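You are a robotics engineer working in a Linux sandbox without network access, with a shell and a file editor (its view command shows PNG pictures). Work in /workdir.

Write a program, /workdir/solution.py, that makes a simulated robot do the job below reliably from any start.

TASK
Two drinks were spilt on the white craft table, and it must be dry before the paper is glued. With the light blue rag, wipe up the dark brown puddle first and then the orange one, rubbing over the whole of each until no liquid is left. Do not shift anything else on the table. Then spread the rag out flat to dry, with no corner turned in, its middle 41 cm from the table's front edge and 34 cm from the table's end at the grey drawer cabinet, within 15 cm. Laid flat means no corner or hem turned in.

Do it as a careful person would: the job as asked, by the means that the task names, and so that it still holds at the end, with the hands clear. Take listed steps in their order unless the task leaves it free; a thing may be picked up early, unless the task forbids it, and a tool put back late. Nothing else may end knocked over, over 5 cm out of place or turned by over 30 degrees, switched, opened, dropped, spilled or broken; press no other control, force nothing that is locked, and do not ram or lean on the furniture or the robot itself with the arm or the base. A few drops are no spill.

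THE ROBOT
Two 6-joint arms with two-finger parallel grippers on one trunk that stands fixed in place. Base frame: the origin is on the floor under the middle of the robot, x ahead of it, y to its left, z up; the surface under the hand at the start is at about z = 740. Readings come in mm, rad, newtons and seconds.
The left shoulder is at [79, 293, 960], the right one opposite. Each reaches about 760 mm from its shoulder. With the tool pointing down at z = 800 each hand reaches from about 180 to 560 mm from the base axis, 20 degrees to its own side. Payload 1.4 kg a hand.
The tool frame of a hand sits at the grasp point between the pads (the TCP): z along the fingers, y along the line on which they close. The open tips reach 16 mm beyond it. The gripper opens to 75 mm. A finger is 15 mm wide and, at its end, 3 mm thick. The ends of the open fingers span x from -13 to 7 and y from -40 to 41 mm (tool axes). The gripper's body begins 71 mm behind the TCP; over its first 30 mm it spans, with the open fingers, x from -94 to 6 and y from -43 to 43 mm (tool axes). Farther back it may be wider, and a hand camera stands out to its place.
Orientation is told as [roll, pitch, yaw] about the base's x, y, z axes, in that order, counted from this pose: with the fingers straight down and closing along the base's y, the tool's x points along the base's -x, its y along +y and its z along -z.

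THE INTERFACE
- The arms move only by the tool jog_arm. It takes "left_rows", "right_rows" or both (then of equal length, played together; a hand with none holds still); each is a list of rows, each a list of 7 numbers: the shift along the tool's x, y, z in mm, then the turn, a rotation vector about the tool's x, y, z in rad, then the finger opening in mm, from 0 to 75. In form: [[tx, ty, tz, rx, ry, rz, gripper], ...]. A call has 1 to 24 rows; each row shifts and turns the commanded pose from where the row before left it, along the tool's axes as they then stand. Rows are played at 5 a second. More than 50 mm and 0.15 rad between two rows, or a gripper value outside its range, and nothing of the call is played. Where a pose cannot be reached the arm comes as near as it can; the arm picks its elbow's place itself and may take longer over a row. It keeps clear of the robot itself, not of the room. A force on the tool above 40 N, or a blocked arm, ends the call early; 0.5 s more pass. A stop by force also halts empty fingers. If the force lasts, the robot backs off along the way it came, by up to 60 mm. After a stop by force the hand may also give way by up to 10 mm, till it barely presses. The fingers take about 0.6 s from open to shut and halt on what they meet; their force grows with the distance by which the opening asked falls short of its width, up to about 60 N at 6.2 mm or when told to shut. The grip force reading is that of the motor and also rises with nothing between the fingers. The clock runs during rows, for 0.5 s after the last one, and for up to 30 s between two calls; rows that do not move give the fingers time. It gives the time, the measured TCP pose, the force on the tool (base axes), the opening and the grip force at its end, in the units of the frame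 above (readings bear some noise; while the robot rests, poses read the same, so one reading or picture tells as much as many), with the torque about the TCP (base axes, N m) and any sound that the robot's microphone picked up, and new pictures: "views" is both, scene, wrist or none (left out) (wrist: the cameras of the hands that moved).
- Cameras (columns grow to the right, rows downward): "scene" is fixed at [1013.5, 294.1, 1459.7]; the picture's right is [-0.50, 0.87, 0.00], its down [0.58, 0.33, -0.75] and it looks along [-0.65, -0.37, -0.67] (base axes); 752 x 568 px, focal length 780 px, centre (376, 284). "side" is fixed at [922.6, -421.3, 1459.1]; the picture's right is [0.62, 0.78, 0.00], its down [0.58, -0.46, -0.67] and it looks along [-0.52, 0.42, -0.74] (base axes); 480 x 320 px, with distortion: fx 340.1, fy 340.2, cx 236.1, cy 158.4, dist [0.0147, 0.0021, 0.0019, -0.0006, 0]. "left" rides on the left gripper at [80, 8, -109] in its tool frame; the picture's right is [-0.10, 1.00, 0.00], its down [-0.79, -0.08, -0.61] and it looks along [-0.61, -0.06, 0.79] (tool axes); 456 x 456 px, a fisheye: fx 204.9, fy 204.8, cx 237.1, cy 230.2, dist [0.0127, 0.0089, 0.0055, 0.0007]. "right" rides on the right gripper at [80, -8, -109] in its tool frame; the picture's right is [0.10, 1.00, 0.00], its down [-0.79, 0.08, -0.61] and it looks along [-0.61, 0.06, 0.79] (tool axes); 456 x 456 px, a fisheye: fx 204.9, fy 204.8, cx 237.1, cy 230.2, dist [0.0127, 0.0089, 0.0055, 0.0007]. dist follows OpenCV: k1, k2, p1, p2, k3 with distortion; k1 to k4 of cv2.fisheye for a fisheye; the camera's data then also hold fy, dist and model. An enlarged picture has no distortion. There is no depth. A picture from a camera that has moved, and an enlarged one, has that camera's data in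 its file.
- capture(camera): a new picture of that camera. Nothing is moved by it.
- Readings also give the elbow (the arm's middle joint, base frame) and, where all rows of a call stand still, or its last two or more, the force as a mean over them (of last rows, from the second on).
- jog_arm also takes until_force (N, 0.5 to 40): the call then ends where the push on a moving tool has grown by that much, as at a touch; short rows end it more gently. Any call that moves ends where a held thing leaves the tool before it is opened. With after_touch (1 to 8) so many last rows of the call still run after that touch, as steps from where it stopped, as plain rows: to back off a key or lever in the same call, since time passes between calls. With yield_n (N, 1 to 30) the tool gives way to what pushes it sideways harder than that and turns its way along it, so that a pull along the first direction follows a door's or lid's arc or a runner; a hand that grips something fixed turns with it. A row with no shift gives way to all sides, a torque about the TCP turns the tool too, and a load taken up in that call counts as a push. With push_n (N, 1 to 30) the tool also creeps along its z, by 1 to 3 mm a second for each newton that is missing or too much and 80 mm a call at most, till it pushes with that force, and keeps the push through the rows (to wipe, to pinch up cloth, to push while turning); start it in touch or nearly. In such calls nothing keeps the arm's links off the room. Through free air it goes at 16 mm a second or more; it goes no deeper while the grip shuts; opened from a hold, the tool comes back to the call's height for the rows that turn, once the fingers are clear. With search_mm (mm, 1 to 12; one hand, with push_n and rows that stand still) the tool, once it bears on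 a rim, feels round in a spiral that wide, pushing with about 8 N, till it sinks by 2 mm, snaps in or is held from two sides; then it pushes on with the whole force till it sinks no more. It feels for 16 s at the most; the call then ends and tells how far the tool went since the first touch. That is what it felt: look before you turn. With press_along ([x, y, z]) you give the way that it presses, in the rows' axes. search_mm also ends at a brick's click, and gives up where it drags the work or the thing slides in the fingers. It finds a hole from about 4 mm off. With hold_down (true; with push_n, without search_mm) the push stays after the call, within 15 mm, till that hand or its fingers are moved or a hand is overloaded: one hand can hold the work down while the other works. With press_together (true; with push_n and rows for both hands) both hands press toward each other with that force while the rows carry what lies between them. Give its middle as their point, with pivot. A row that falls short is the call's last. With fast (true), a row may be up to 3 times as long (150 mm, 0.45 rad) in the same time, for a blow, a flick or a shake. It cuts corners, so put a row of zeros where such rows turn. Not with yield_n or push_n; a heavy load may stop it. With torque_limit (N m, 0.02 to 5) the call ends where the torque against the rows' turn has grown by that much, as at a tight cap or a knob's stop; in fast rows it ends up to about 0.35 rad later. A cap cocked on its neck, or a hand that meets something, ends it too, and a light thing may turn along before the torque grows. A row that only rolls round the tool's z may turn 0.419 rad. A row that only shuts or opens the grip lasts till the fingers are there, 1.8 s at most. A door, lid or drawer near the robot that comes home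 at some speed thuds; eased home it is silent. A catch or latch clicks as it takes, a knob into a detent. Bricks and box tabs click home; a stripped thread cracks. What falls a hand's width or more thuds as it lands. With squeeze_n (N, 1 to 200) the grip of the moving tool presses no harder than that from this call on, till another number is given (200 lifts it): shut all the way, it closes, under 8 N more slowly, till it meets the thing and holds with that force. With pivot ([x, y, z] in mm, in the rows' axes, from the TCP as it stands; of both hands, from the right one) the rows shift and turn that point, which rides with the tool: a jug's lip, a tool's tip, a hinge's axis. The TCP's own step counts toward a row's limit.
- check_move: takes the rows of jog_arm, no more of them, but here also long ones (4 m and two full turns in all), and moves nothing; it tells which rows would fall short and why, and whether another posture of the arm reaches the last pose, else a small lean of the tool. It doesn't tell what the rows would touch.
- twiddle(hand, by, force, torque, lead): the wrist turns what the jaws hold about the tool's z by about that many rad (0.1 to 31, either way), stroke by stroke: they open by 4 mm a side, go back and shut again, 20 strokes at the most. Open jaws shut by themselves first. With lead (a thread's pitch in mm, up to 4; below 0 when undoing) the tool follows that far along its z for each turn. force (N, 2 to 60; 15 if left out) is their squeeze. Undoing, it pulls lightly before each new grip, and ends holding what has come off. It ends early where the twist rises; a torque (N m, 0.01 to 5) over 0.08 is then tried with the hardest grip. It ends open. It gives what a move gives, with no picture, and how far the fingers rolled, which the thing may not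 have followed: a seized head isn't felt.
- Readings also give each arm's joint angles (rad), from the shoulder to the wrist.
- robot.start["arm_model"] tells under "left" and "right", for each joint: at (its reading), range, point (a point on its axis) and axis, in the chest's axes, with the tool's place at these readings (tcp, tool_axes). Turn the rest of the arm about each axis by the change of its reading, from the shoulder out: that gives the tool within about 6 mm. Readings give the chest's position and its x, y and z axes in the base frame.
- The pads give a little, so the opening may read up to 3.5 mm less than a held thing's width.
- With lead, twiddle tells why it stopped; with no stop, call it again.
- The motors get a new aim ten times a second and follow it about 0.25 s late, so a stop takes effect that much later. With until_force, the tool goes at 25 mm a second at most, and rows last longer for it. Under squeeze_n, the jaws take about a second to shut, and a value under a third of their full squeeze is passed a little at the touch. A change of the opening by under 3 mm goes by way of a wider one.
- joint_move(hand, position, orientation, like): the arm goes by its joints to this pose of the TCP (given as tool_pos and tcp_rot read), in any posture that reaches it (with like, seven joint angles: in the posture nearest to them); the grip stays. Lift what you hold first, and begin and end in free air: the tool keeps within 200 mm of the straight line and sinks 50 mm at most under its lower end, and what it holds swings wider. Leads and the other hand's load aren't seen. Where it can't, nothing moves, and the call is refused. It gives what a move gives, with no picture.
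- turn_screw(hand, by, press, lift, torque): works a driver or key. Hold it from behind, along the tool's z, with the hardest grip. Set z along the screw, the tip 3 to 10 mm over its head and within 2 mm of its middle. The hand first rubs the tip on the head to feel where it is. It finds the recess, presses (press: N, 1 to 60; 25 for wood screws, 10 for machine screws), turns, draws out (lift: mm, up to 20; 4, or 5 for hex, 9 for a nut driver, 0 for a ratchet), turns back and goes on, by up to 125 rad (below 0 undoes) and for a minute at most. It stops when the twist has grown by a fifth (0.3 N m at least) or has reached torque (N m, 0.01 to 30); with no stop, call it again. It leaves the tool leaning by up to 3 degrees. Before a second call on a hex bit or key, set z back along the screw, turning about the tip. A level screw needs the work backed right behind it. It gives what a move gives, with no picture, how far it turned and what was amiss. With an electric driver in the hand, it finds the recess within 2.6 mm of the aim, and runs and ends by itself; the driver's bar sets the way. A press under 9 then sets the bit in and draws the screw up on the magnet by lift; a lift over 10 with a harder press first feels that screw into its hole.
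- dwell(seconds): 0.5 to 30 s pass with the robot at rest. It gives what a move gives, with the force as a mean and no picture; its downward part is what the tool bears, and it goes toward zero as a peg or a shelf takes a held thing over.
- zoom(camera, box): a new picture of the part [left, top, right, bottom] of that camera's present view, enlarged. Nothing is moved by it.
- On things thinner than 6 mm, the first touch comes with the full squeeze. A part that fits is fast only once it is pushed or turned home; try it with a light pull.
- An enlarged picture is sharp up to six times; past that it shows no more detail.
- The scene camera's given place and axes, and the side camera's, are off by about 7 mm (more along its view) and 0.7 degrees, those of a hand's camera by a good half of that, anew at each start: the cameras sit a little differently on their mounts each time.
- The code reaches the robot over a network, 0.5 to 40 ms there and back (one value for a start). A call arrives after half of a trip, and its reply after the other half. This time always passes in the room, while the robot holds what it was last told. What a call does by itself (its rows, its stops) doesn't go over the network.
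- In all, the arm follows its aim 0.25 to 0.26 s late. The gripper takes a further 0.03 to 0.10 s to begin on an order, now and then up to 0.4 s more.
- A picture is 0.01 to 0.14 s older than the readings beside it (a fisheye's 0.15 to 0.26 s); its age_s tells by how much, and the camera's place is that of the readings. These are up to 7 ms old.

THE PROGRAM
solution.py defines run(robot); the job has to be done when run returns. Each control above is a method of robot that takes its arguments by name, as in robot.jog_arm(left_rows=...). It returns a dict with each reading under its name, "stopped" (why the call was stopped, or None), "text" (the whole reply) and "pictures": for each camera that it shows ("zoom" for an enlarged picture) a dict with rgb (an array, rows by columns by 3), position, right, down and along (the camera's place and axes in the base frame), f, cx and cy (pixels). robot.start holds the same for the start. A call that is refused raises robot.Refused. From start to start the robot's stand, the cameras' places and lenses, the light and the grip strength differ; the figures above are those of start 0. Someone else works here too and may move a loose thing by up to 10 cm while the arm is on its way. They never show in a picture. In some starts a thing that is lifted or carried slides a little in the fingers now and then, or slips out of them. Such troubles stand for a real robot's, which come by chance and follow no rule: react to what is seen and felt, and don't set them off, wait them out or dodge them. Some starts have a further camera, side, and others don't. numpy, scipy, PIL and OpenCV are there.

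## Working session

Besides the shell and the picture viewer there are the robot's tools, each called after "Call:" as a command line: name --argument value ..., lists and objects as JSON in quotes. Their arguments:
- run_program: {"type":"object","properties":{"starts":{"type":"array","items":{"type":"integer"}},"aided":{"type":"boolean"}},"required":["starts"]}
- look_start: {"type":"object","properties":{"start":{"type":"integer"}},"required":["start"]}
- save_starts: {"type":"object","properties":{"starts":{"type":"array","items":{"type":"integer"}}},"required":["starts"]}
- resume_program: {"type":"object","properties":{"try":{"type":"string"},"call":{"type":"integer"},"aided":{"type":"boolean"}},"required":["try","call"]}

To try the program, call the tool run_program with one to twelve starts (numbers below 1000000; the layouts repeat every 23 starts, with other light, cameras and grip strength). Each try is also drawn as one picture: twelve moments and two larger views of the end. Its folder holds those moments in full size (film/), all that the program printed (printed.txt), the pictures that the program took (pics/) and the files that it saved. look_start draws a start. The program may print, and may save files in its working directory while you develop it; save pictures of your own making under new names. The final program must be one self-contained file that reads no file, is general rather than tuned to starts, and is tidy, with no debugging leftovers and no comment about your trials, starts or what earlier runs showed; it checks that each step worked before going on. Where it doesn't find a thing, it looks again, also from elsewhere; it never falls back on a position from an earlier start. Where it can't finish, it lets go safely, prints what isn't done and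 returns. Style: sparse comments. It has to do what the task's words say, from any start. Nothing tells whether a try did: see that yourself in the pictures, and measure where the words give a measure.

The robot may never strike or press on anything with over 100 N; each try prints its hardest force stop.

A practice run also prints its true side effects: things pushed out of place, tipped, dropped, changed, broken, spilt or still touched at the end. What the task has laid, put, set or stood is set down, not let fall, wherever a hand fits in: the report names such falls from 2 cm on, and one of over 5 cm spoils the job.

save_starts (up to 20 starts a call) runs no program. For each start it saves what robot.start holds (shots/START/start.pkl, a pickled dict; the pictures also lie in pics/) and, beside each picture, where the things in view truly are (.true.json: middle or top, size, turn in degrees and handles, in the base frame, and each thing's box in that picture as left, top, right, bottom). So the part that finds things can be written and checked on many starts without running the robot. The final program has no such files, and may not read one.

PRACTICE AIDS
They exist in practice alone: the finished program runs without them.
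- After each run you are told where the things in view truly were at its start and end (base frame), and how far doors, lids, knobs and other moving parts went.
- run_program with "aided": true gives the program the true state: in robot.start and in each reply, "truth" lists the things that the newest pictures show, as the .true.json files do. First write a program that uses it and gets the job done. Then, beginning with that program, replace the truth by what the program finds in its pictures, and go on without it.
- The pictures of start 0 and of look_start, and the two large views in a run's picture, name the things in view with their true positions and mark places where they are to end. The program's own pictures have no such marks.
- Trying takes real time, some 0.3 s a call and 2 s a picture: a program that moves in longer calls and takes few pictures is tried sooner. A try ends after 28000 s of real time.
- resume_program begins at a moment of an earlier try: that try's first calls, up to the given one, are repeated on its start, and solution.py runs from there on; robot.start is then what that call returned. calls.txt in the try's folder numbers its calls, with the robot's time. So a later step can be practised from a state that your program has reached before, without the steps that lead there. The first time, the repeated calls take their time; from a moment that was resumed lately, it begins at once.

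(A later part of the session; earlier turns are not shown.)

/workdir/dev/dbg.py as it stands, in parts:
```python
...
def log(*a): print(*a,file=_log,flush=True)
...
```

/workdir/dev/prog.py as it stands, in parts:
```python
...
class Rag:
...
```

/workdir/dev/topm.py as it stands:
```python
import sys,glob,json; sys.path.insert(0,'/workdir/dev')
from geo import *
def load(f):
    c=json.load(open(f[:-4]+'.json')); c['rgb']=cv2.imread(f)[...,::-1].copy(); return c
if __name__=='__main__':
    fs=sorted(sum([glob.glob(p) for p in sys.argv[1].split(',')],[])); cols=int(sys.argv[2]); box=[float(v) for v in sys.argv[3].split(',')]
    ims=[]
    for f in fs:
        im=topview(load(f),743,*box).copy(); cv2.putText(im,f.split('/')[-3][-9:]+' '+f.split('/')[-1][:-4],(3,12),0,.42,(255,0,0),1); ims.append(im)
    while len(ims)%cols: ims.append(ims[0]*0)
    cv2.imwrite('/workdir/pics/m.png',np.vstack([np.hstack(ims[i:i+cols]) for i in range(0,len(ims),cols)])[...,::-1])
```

Call:
run_program --starts '[4,6,8,9,10,11,12,13,14,15,16,17]' --aided true

```text
start 4: the program ran to its end; ended at 177 s after 137 calls; force stops 0; side effects: none; picture: runs/015_start4/film.png
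truly, at the start (base frame, mm): blue rag middle [489.0, 266.0, 743.0]; left of the table top [535.0, 20.0, 740.0], turned -90.0 degrees; pine shelf block middle [662.0, 275.0, 749.0], turned -94.0 degrees; decoupage glue lid middle [483.0, -502.0, 832.0], turned -110.0 degrees
truly, at the end (base frame, mm): blue rag middle [535.0, 56.0, 743.0]; left of the table top [535.0, 20.0, 740.0], turned -90.0 degrees; decoupage glue lid middle [483.0, -502.0, 832.0], turned -110.0 degrees; decoupage glue jar middle [483.0, -502.0, 788.0], turned -110.0 degrees; long gingham paper middle [639.0, -381.0, 745.0]; pine shelf block middle [662.0, 275.0, 749.0], turned -94.0 degrees
truly, parts that move: brayer roller turns from 0 (shut) to 360 (open) degrees: -0.3 at the start, -0.3 to -0.3 on the way, -0.3 at the end
solution.py:80: RuntimeWarning: overflow encountered in multiply
  return CELL * cv2.distanceTransform(mask.astype(np.uint8), cv2.DIST_L2, 5)
Both puddles are wiped up and the rag lies flat at its place.

start 6: the program ran to its end; ended at 94 s after 73 calls; force stops 0; side effects: none; picture: runs/015_start6/film.png
truly, at the start (base frame, mm): blue rag middle [539.0, 216.0, 743.0]; left of the table top [585.0, -30.0, 740.0], turned -90.0 degrees
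truly, at the end (base frame, mm): blue rag middle [327.0, -6.0, 743.0]; left of the table top [585.0, -30.0, 740.0], turned -90.0 degrees; decoupage glue lid middle [533.0, -552.0, 832.0], turned -110.0 degrees; decoupage glue jar middle [533.0, -552.0, 788.0], turned -110.0 degrees
Not done: there is no free way for the rag.

start 8: the program ran to its end; ended at 175 s after 132 calls; force stops 0; side effects: none; picture: runs/015_start8/film.png
truly, at the start (base frame, mm): blue rag middle [489.0, 216.0, 743.0]; left of the table top [535.0, -30.0, 740.0], turned -90.0 degrees
truly, at the end (base frame, mm): blue rag middle [556.0, -26.0, 743.0]; left of the table top [535.0, -30.0, 740.0], turned -90.0 degrees; decoupage glue lid middle [483.0, -552.0, 832.0], turned -110.0 degrees; decoupage glue jar middle [483.0, -552.0, 788.0], turned -110.0 degrees; pine shelf block middle [662.0, 225.0, 749.0], turned -94.0 degrees
truly, parts that move: brayer roller turns from 0 (shut) to 360 (open) degrees: -0.3 at the start, -0.3 to -0.3 on the way, -0.3 at the end
Both puddles are wiped up and the rag lies flat at its place.

start 9: the program ran to its end; ended at 170 s after 133 calls; force stops 0; side effects: none; picture: runs/015_start9/film.png
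truly, at the start (base frame, mm): blue rag middle [539.0, 216.0, 743.0]; left of the table top [585.0, -30.0, 740.0], turned -90.0 degrees
truly, at the end (base frame, mm): blue rag middle [537.0, -36.0, 743.0]; left of the table top [585.0, -30.0, 740.0], turned -90.0 degrees; decoupage glue lid middle [533.0, -552.0, 832.0], turned -110.0 degrees; decoupage glue jar middle [533.0, -552.0, 788.0], turned -110.0 degrees
truly, parts that move: brayer roller turns from 0 (shut) to 360 (open) degrees: -0.3 at the start, -0.3 to -0.3 on the way, -0.3 at the end
solution.py:80: RuntimeWarning: overflow encountered in multiply
  return CELL * cv2.distanceTransform(mask.astype(np.uint8), cv2.DIST_L2, 5)
Both puddles are wiped up and the rag lies flat at its place.

start 10: the program ran to its end; ended at 209 s after 160 calls; force stops 0; side effects: none; picture: runs/015_start10/film.png
truly, at the start (base frame, mm): blue rag middle [489.0, 266.0, 743.0]; left of the table top [535.0, 20.0, 740.0], turned -90.0 degrees; pine shelf block middle [662.0, 275.0, 749.0], turned -94.0 degrees
truly, at the end (base frame, mm): blue rag middle [538.0, 27.0, 743.0]; left of the table top [535.0, 20.0, 740.0], turned -90.0 degrees; decoupage glue lid middle [483.0, -502.0, 832.0], turned -110.0 degrees; decoupage glue jar middle [483.0, -502.0, 788.0], turned -110.0 degrees; long gingham paper middle [639.0, -382.0, 745.0]; pine shelf block middle [662.0, 275.0, 749.0], turned -94.0 degrees
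truly, parts that move: brayer roller turns from 0 (shut) to 360 (open) degrees: -0.3 at the start, -0.3 to -0.3 on the way, -0.3 at the end
Both puddles are wiped up and the rag lies flat at its place.

start 11: the program ran to its end; ended at 185 s after 149 calls; force stops 0; side effects: none; picture: runs/015_start11/film.png
truly, at the start (base frame, mm): blue rag middle [489.0, 216.0, 743.0]; left of the table top [535.0, -30.0, 740.0], turned -90.0 degrees; pine shelf block middle [662.0, 225.0, 749.0], turned -94.0 degrees
truly, at the end (base frame, mm): blue rag middle [544.0, -49.0, 743.0]; left of the table top [535.0, -30.0, 740.0], turned -90.0 degrees; decoupage glue lid middle [483.0, -552.0, 832.0], turned -110.0 degrees; decoupage glue jar middle [483.0, -552.0, 788.0], turned -110.0 degrees; pine shelf block middle [662.0, 225.0, 749.0], turned -94.0 degrees; long gingham paper middle [639.0, -432.0, 745.0]
truly, parts that move: brayer roller turns from 0 (shut) to 360 (open) degrees: -0.3 at the start, -0.3 to -0.3 on the way, -0.3 at the end
solution.py:80: RuntimeWarning: overflow encountered in multiply
  return CELL * cv2.distanceTransform(mask.astype(np.uint8), cv2.DIST_L2, 5)
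Both puddles are wiped up and the rag lies flat at its place.

start 12: the program ran to its end; ended at 169 s after 132 calls; force stops 0; side effects: none; picture: runs/015_start12/film.png
truly, at the start (base frame, mm): blue rag middle [489.0, 216.0, 743.0]; left of the table top [535.0, -30.0, 740.0], turned -90.0 degrees; pine shelf block middle [662.0, 225.0, 749.0], turned -94.0 degrees
truly, at the end (base frame, mm): blue rag middle [552.0, -21.0, 743.0]; left of the table top [535.0, -30.0, 740.0], turned -90.0 degrees; decoupage glue lid middle [483.0, -552.0, 832.0], turned -110.0 degrees; decoupage glue jar middle [483.0, -552.0, 788.0], turned -110.0 degrees; pine shelf block middle [662.0, 225.0, 749.0], turned -94.0 degrees; long gingham paper middle [639.0, -431.0, 745.0]
truly, parts that move: brayer roller turns from 0 (shut) to 360 (open) degrees: -0.3 at the start, -0.3 to -0.3 on the way, -0.3 at the end
Both puddles are wiped up and the rag lies flat at its place.

start 13: the program ran to its end; ended at 163 s after 131 calls; force stops 0; side effects: none; picture: runs/015_start13/film.png
truly, at the start (base frame, mm): blue rag middle [489.0, 216.0, 743.0]; left of the table top [535.0, -30.0, 740.0], turned -90.0 degrees; pine shelf block middle [662.0, 225.0, 749.0], turned -94.0 degrees; decoupage glue lid middle [483.0, -552.0, 832.0], turned -110.0 degrees; decoupage glue jar middle [483.0, -552.0, 788.0], turned -110.0 degrees; long gingham paper middle [639.0, -432.0, 745.0]
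truly, at the end (base frame, mm): blue rag middle [550.0, -63.0, 743.0]; left of the table top [535.0, -30.0, 740.0], turned -90.0 degrees; decoupage glue lid middle [483.0, -552.0, 832.0], turned -110.0 degrees; decoupage glue jar middle [483.0, -552.0, 788.0], turned -110.0 degrees; pine shelf block middle [662.0, 225.0, 749.0], turned -94.0 degrees; long gingham paper middle [639.0, -432.0, 745.0]
truly, parts that move: brayer roller turns from 0 (shut) to 360 (open) degrees: -0.3 at the start, -0.3 to -0.3 on the way, -0.3 at the end
Both puddles are wiped up and the rag lies flat at its place.

start 14: the program ran to its end; ended at 164 s after 132 calls; force stops 0; side effects: none; picture: runs/015_start14/film.png
truly, at the start (base frame, mm): blue rag middle [489.0, 216.0, 743.0]; left of the table top [535.0, -30.0, 740.0], turned -90.0 degrees
truly, at the end (base frame, mm): blue rag middle [544.0, -43.0, 743.0]; left of the table top [535.0, -30.0, 740.0], turned -90.0 degrees; decoupage glue lid middle [483.0, -552.0, 832.0], turned -110.0 degrees; decoupage glue jar middle [483.0, -552.0, 788.0], turned -110.0 degrees; pine shelf block middle [662.0, 225.0, 749.0], turned -94.0 degrees; long gingham paper middle [639.0, -432.0, 745.0]
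truly, parts that move: brayer roller turns from 0 (shut) to 360 (open) degrees: -0.3 at the start, -0.3 to -0.3 on the way, -0.3 at the end
Both puddles are wiped up and the rag lies flat at its place.

start 15: the program ran to its end; ended at 167 s after 133 calls; force stops 0; side effects: none; picture: runs/015_start15/film.png
truly, at the start (base frame, mm): blue rag middle [489.0, 216.0, 743.0]; left of the table top [535.0, -30.0, 740.0], turned -90.0 degrees; decoupage glue lid middle [483.0, -552.0, 832.0], turned -110.0 degrees; long gingham paper middle [639.0, -432.0, 745.0]; decoupage glue jar middle [483.0, -552.0, 788.0], turned -110.0 degrees; pine shelf block middle [662.0, 225.0, 749.0], turned -94.0 degrees
truly, at the end (base frame, mm): blue rag middle [548.0, -49.0, 743.0]; left of the table top [535.0, -30.0, 740.0], turned -90.0 degrees; decoupage glue lid middle [483.0, -552.0, 832.0], turned -110.0 degrees; decoupage glue jar middle [483.0, -552.0, 788.0], turned -110.0 degrees; pine shelf block middle [662.0, 225.0, 749.0], turned -94.0 degrees; long gingham paper middle [639.0, -432.0, 745.0]
truly, parts that move: brayer roller turns from 0 (shut) to 360 (open) degrees: -0.3 at the start, -0.3 to -0.3 on the way, -0.3 at the end
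Both puddles are wiped up and the rag lies flat at its place.

start 16: the program ran to its end; ended at 164 s after 132 calls; force stops 0; side effects: none; picture: runs/015_start16/film.png
truly, at the start (base frame, mm): blue rag middle [489.0, 216.0, 743.0]; left of the table top [535.0, -30.0, 740.0], turned -90.0 degrees
truly, at the end (base frame, mm): blue rag middle [549.0, -27.0, 743.0]; left of the table top [535.0, -30.0, 740.0], turned -90.0 degrees; decoupage glue lid middle [483.0, -552.0, 832.0], turned -110.0 degrees; decoupage glue jar middle [483.0, -552.0, 788.0], turned -110.0 degrees; pine shelf block middle [662.0, 225.0, 749.0], turned -94.0 degrees; long gingham paper middle [639.0, -432.0, 745.0]
truly, parts that move: brayer roller turns from 0 (shut) to 360 (open) degrees: -0.3 at the start, -0.3 to -0.3 on the way, -0.3 at the end
Both puddles are wiped up and the rag lies flat at its place.

start 17: the program ran to its end; ended at 166 s after 135 calls; force stops 0; side effects: none; picture: runs/015_start17/film.png
truly, at the start (base frame, mm): blue rag middle [489.0, 216.0, 743.0]; left of the table top [535.0, -30.0, 740.0], turned -90.0 degrees; pine shelf block middle [662.0, 225.0, 749.0], turned -94.0 degrees
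truly, at the end (base frame, mm): blue rag middle [553.0, -35.0, 743.0]; left of the table top [535.0, -30.0, 740.0], turned -90.0 degrees; decoupage glue lid middle [483.0, -552.0, 832.0], turned -110.0 degrees; decoupage glue jar middle [483.0, -552.0, 788.0], turned -110.0 degrees; pine shelf block middle [662.0, 225.0, 749.0], turned -94.0 degrees; long gingham paper middle [639.0, -432.0, 745.0]
truly, parts that move: brayer roller turns from 0 (shut) to 360 (open) degrees: -0.3 at the start, -0.3 to -0.3 on the way, -0.3 at the end
Both puddles are wiped up and the rag lies flat at its place.
```

```bash
cd /workdir; cp solution.py dev/sol_015.py; grep -v "lift\|  true" runs/015_start6/log.txt | cut -c1-150 | tail -14; for d in runs/015*; do echo $d $(grep "  true" $d/log.txt | tail -1 | cut -c15-) $(grep is_flat $d/log.txt | cut -d' ' -f4,12- ) ; grep "False\|STOPPED\|find_rag\|mask[1-9]" $d/log.txt | tail -n +2 | cut -c1-150; done
```

```text
  60.7 draw([357, 8],brown,44) -> True Rag c=[325.  27.] s=[159. 163.] a=17 A=253 b=2.95 cr=0 
  67.8 take_hold(left yaw=-1.21 grip=[324.  82.] shift=[ 34. 159.] e=0.12,brown) -> True 
  70.5 slide([[360, 253]]) -> True pose=[360. 244. 741.] [-0.01 -0.04 -1.19]
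  72.0 draw([354, 181],brown) -> True Rag c=[345. 180.] s=[160. 152.] a=11 A=234 b=4.30 cr=3108 
  74.2 liquid(brown,mask51468) -> mask0 
  74.2 liquid(brown,mask51468) -> mask0 
  74.2 liquid(brown,mask51468) -> None 
  74.2 liquid(brown,mask51468) -> mask0 
  74.2 leftover(brown) -> None 
  74.2 run_up(orange) -> [[-28, 145],[2, -13]] 
  82.7 take_hold(left yaw=-1.39 grip=[360. 135.] shift=[  16. -204.] e=0.10,None) -> True 
  86.2 slide([[376, -81]]) -> True pose=[375. -59. 746.] [ 0.   -0.06 -1.39]
  91.2 find_rag([view]) -> None Rag c=[320.  -1.] s=[155. 148.] a=-41 A=231 b=1.97 cr=48 W
  91.2 draw([367, -13],None) -> False Rag c=[320.  -1.] s=[155. 148.] a=-41 A=231 b=1.97 cr=48 W
runs/015_start10 [538.0, 27.0, 743.0] top 745.0 sides [147. 143. 143. 146.] z [743. 743. 743. 745.] -> a=-11 A=227 b=2.17 cr=0 W
  75.2 liquid(brown,mask50776) -> mask0 
  75.2 liquid(brown,mask50776) -> mask0 
  75.2 liquid(brown,mask50776) -> mask0 
  75.2 liquid(brown,mask50776) -> mask0 
 104.2 find_rag([view]) -> None Rag c=[352.  50.] s=[155. 155.] a=4 A=240 b=1.56 cr=0 W
 104.2 take_hold(right yaw=1.64 grip=[350.  -5.] shift=[   9. -162.] e=0.05,orange) -> False 
 104.2 draw([356, -110],orange,0) -> False Rag c=[352.  50.] s=[155. 155.] a=4 A=240 b=1.56 cr=0 W
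 188.4 liquid(orange,mask46372) -> mask0 
 188.4 liquid(orange,mask46372) -> mask0 
 188.4 liquid(orange,mask46372) -> mask0 
 188.4 liquid(orange,mask46372) -> mask0 
runs/015_start11 [544.0, -49.0, 743.0] top 747.0 sides [146. 147. 145. 146.] z [743. 743. 743. 745.] -> A=233 b=1.92 cr=4 W
  75.2 liquid(brown,mask50440) -> mask0 
  75.2 liquid(brown,mask50440) -> mask0 
  75.2 liquid(brown,mask50440) -> mask0 
  75.2 liquid(brown,mask50440) -> mask0 
 151.9 liquid(orange,mask47068) -> mask0 
 151.9 liquid(orange,mask47068) -> None 
 151.9 liquid(orange,mask47068) -> mask0 
 151.9 liquid(orange,mask47068) -> None 
 170.2 find_rag([view]) -> None Rag c=[557.  -9.] s=[162. 165.] a=41 A=274 b=2.15 cr=440 W
 170.2 draw([545, -61],None) -> False Rag c=[557.  -9.] s=[162. 165.] a=41 A=274 b=2.15 cr=440 W
runs/015_start12 [552.0, -21.0, 743.0] top 745.0 sides [146. 147. 143. 145.] z [743. 743. 743. 745.] -> A=235 b=1.60 cr=100 W
  75.0 liquid(brown,mask51356) -> mask0 
  75.0 liquid(brown,mask51356) -> mask0 
  75.0 liquid(brown,mask51356) -> mask0 
  75.0 liquid(brown,mask51356) -> mask0 
 151.0 liquid(orange,mask46792) -> mask0 
 151.0 liquid(orange,mask46792) -> mask0 
 151.0 liquid(orange,mask46792) -> mask0 
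 151.0 liquid(orange,mask46792) -> mask0 
runs/015_start13 [550.0, -63.0, 743.0] top 747.0 sides [147. 147. 141. 140.] z [743. 743. 743. 745.] -> A=219 b=1.80 cr=16 W
  74.0 liquid(brown,mask50956) -> mask0 
  74.0 liquid(brown,mask50956) -> mask0 
  74.0 liquid(brown,mask50956) -> mask0 
  74.0 liquid(brown,mask50956) -> mask0 
 145.7 liquid(orange,mask46472) -> mask0 
 145.7 liquid(orange,mask46472) -> mask0 
 145.7 liquid(orange,mask46472) -> mask0 
 145.7 liquid(orange,mask46472) -> mask0 
runs/015_start14 [544.0, -43.0, 743.0] top 745.0 sides [146. 146. 144. 144.] z [743. 743. 743. 745.] -> A=226 b=1.64 cr=0 W
  73.4 liquid(brown,mask50604) -> mask0 
  73.4 liquid(brown,mask50604) -> mask0 
  73.4 liquid(brown,mask50604) -> mask0 
  73.4 liquid(brown,mask50604) -> mask0 
 146.6 liquid(orange,mask46516) -> mask0 
 146.6 liquid(orange,mask46516) -> mask0 
 146.6 liquid(orange,mask46516) -> mask0 
 146.6 liquid(orange,mask46516) -> mask0 
runs/015_start15 [548.0, -49.0, 743.0] top 745.0 sides [147. 145. 140. 146.] z [743. 743. 743. 745.] -> A=225 b=1.78 cr=8 W
  75.0 liquid(brown,mask51136) -> mask0 
  75.0 liquid(brown,mask51136) -> mask0 
  75.0 liquid(brown,mask51136) -> mask0 
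  75.0 liquid(brown,mask51136) -> mask0 
 149.3 liquid(orange,mask46644) -> mask0 
 149.3 liquid(orange,mask46644) -> mask0 
 149.3 liquid(orange,mask46644) -> mask0 
 149.3 liquid(orange,mask46644) -> mask0 
runs/015_start16 [549.0, -27.0, 743.0] top 745.0 sides [143. 147. 147. 144.] z [745. 743. 743. 743.] -> A=228 b=1.83 cr=8 W
  73.2 liquid(brown,mask50164) -> mask0 
  73.2 liquid(brown,mask50164) -> mask0 
  73.2 liquid(brown,mask50164) -> mask0 
  73.2 liquid(brown,mask50164) -> mask0 
 146.7 liquid(orange,mask47444) -> mask0 
 146.7 liquid(orange,mask47444) -> mask0 
 146.7 liquid(orange,mask47444) -> mask0 
 146.7 liquid(orange,mask47444) -> mask0 
runs/015_start17 [553.0, -35.0, 743.0] top 745.0 sides [144. 147. 146. 140.] z [745. 743. 743. 743.] -> A=224 b=1.88 cr=0 W
  72.7 liquid(brown,mask51576) -> mask0 
  72.7 liquid(brown,mask51576) -> mask0 
  72.7 liquid(brown,mask51576) -> mask0 
  72.7 liquid(brown,mask51576) -> mask0 
 149.0 liquid(orange,mask47004) -> mask0 
 149.0 liquid(orange,mask47004) -> mask0 
 149.0 liquid(orange,mask47004) -> mask0 
 149.0 liquid(orange,mask47004) -> mask0 
runs/015_start4 [535.0, 56.0, 743.0] top 748.0 sides [143. 140. 147. 147.] z [743. 743. 743. 745.] -> a=-34 A=220 b=1.87 cr=48 W
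  74.6 liquid(brown,mask50744) -> mask0 
  74.6 liquid(brown,mask50744) -> mask0 
  74.6 liquid(brown,mask50744) -> mask0 
  74.6 liquid(brown,mask50744) -> mask0 
 156.9 liquid(orange,mask47472) -> mask0 
 156.9 liquid(orange,mask47472) -> mask0 
 156.9 liquid(orange,mask47472) -> mask0 
 156.9 liquid(orange,mask47472) -> mask0 
runs/015_start6 [327.0, -6.0, 743.0] top 747.0 sides [142. 146. 145. 144.] z [746. 743. 743. 744.]
  74.2 liquid(brown,mask51468) -> mask0 
  74.2 liquid(brown,mask51468) -> mask0 
  74.2 liquid(brown,mask51468) -> None 
  74.2 liquid(brown,mask51468) -> mask0 
  91.2 find_rag([view]) -> None Rag c=[320.  -1.] s=[155. 148.] a=-41 A=231 b=1.97 cr=48 W
  91.2 draw([367, -13],None) -> False Rag c=[320.  -1.] s=[155. 148.] a=-41 A=231 b=1.97 cr=48 W
runs/015_start8 [556.0, -26.0, 743.0] top 747.0 sides [141. 146. 147. 141.] z [745. 743. 743. 743.] -> A=220 b=1.72 cr=44 W
  74.4 liquid(brown,mask51264) -> mask0 
  74.4 liquid(brown,mask51264) -> mask0 
  74.4 liquid(brown,mask51264) -> mask0 
  74.4 liquid(brown,mask51264) -> mask0 
 157.4 liquid(orange,mask46776) -> mask0 
 157.4 liquid(orange,mask46776) -> mask0 
 157.4 liquid(orange,mask46776) -> mask0 
 157.4 liquid(orange,mask46776) -> mask0 
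runs/015_start9 [537.0, -36.0, 743.0] top 745.0 sides [140. 146. 148. 145.] z [744. 744. 743. 743.] -> A=227 b=1.60 cr=0 W
  76.4 liquid(brown,mask52296) -> mask0 
  76.4 liquid(brown,mask52296) -> mask0 
  76.4 liquid(brown,mask52296) -> mask0 
  76.4 liquid(brown,mask52296) -> mask0 
 153.0 liquid(orange,mask47248) -> mask0 
 153.0 liquid(orange,mask47248) -> mask0 
 153.0 liquid(orange,mask47248) -> mask0 
 153.0 liquid(orange,mask47248) -> mask0 
```

```bash
cd /workdir && cat > dev/rot.py <<'E'
import sys,glob,re,numpy as np
R=[]
for d in sorted(sum([glob.glob(p) for p in sys.argv[1].split(',')],[])):
    o=[]; th=None
    for l in open(d+'/log.txt'):
        m=re.search(r'take_hold\((\w+) yaw=(\S+) grip=.*shift=\[(.*?)\].*True',l)
        if m: th=(m[1],float(m[2]),np.array(m[3].split(),float))
        m=re.search(r'draw\((.*?)\) -> \w+ Rag.* a=(\S+)',l)
        if m and th:
            w=lambda a:(a+45)%90-45
            mis=w(np.degrees(np.arctan2(th[2][1],th[2][0])-th[1])); rot=w(float(m[2])-np.degrees(th[1])); weave=re.search(r',(\d\d)$',m[1]) is not None
            o.append(f"{th[0][0]}{'w' if weave else ''}{mis:+.0f}:{rot:+.0f}"); R.append((mis,rot,weave)); th=None
    print(d[5:],' '.join(o))
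R=np.array(R); print('rms',R[:,1].std(), '>20:',(abs(R[:,1])>20).mean())
E
python dev/rot.py 'runs/012*,runs/015*'; grep -B8 "False" runs/015_start10/log.txt | cut -c1-140 | head -12;  ls runs/015_start10/pics/*right.png | head -4
```

```text
012_start0 l+6:-1 l-21:+0 l-22:+1 lw-20:-14 l-4:+2 l-9:+0 r+22:-7 r+36:+6 rw+23:-5 r+39:+10 r-9:-7 r-7:+8 r-13:+10 l-25:-1 r-39:-13
012_start1 l+4:+0 l-6:+3 l-3:-9 lw+10:+5 l+2:-7 l+28:+1 r-7:-12 l+12:-5 rw+13:-30 l+42:+5 l+34:+3
012_start2 l+7:-0 l-4:+1 l+3:+1 lw-0:-2 l+2:+1 l+8:+1 r+2:+28 r-34:-2 rw-26:+6 r-32:-1 r-42:-14
012_start3 l+12:+1 l-3:+1 l-2:-13 lw+15:+10 l-0:-14 l+26:-0 r+21:-1 r+23:+5 rw+19:+8 r+13:+1 r-18:-8
012_start5 l+14:+0 l-4:+0 l+0:+1 lw-3:-3 l+0:-1 l+14:+0 r-3:+23 r-33:-1 rw-25:+1 r-24:+1 r-29:-8
012_start7 l+7:+0 l-2:+1 l+2:+0 lw-4:-7 l+9:+2 l+14:-1 r-4:-0 l+1:+4 rw-7:-5 l+4:+5 l-13:-2
015_start10 l+6:+0 l-5:+1 l+2:+1 lw-1:-1 l+3:+2 l+5:-0 r-1:-2 l+5:+4 rw-1:-16 l+26:+5 l-3:-0
015_start11 l+9:+1 l-5:-1 l+2:+5 lw-5:+0 l-5:+2 l-4:-0 r-2:-5 r+6:+2 rw-3:-29 r+41:+8 r-0:-33 r-30:+8
015_start12 l+9:-0 l-3:+0 l-1:-4 lw+5:-0 l+4:-8 l+30:-0 r+2:+22 r-21:-6 rw-8:+7 r-19:-5 r-11:-9
015_start13 l+12:-1 l-6:+1 l-3:-6 lw+7:+6 l-5:-7 l+23:-0 r-4:-4 r+4:+5 rw-8:-17 r+27:+12 r-8:+2
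015_start14 l+11:+7 l-14:+1 l-10:-4 lw-3:-5 l-0:-3 l+17:-0 r-1:-6 r+9:+21 rw-31:-21 r+19:+9 r-11:-3
015_start15 l+8:+0 l-6:+1 l-0:-2 lw+1:-1 l+3:-2 l+18:-0 r-2:+2 r+1:+1 rw-5:-14 r+21:+7 r-4:-5
015_start16 l+6:-1 l-5:+1 l+1:+1 lw-2:-4 l+5:+4 l+10:+1 r-3:+4 r-5:+2 rw-10:-4 r+2:+3 r-17:-6
015_start17 l+7:-0 l-3:+1 l+2:+0 lw+0:-2 l+2:-0 l+11:+0 r-4:+5 r-4:+3 rw-8:-5 r+4:+3 r-17:-7
015_start4 l+7:+0 l-3:+1 l+3:+1 lw-2:-8 l+14:+6 l+14:-30 r+20:-9 r+41:+0 rw+34:-15 r-37:+6 l-32:+8
015_start6 l+10:-0 l-2:+17 l-28:-24 lw+14:+25 l-33:-10 l-6:+39
015_start8 l+5:+1 l-6:+0 l+4:+2 lw-0:-1 l+2:+2 l+2:-0 r+3:+21 r-21:+1 rw-16:+4 r-19:-0 r-34:-12
015_start9 l+10:+1 l-2:-0 l-1:-7 lw+8:+5 l-0:-7 l+3:+3 r+25:-1 r+23:+2 rw+19:+5 r+16:+3 r-21:-2
rms 8.74564051977426 >20: 0.06565656565656566
  89.0 lift() -> None z=794
          true [351.0, 59.0, 743.0] top 746.0 sides [144. 147. 148. 147.] z [746. 743. 743. 743.]
  89.0 draw([346, 49],None) -> True Rag c=[347.  52.] s=[155. 157.] a=4 A=244 b=1.78 cr=0 W
  91.0 lift() -> None z=816
  98.1 lift() -> None z=805
  98.1 lift() -> None z=805
 101.1 lift() -> None z=999
 104.2 find_rag([view]) -> None Rag c=[352.  50.] s=[155. 155.] a=4 A=240 b=1.56 cr=0 W
 104.2 take_hold(right yaw=1.64 grip=[350.  -5.] shift=[   9. -162.] e=0.05,orange) -> False 
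 104.2 draw([356, -110],orange,0) -> False Rag c=[352.  50.] s=[155. 155.] a=4 A=240 b=1.56 cr=0 W
runs/015_start10/pics/000_right.png
runs/015_start10/pics/088_right.png
runs/015_start10/pics/090_right.png
runs/015_start10/pics/096_right.png
```

```bash
cd /workdir && python dev/seg.py 'runs/015_start10/pics/08[2-9]*.png,runs/015_start10/pics/09[0-9]*.png' 4 210,510,-70,230 2
```

```text
(no output)
```

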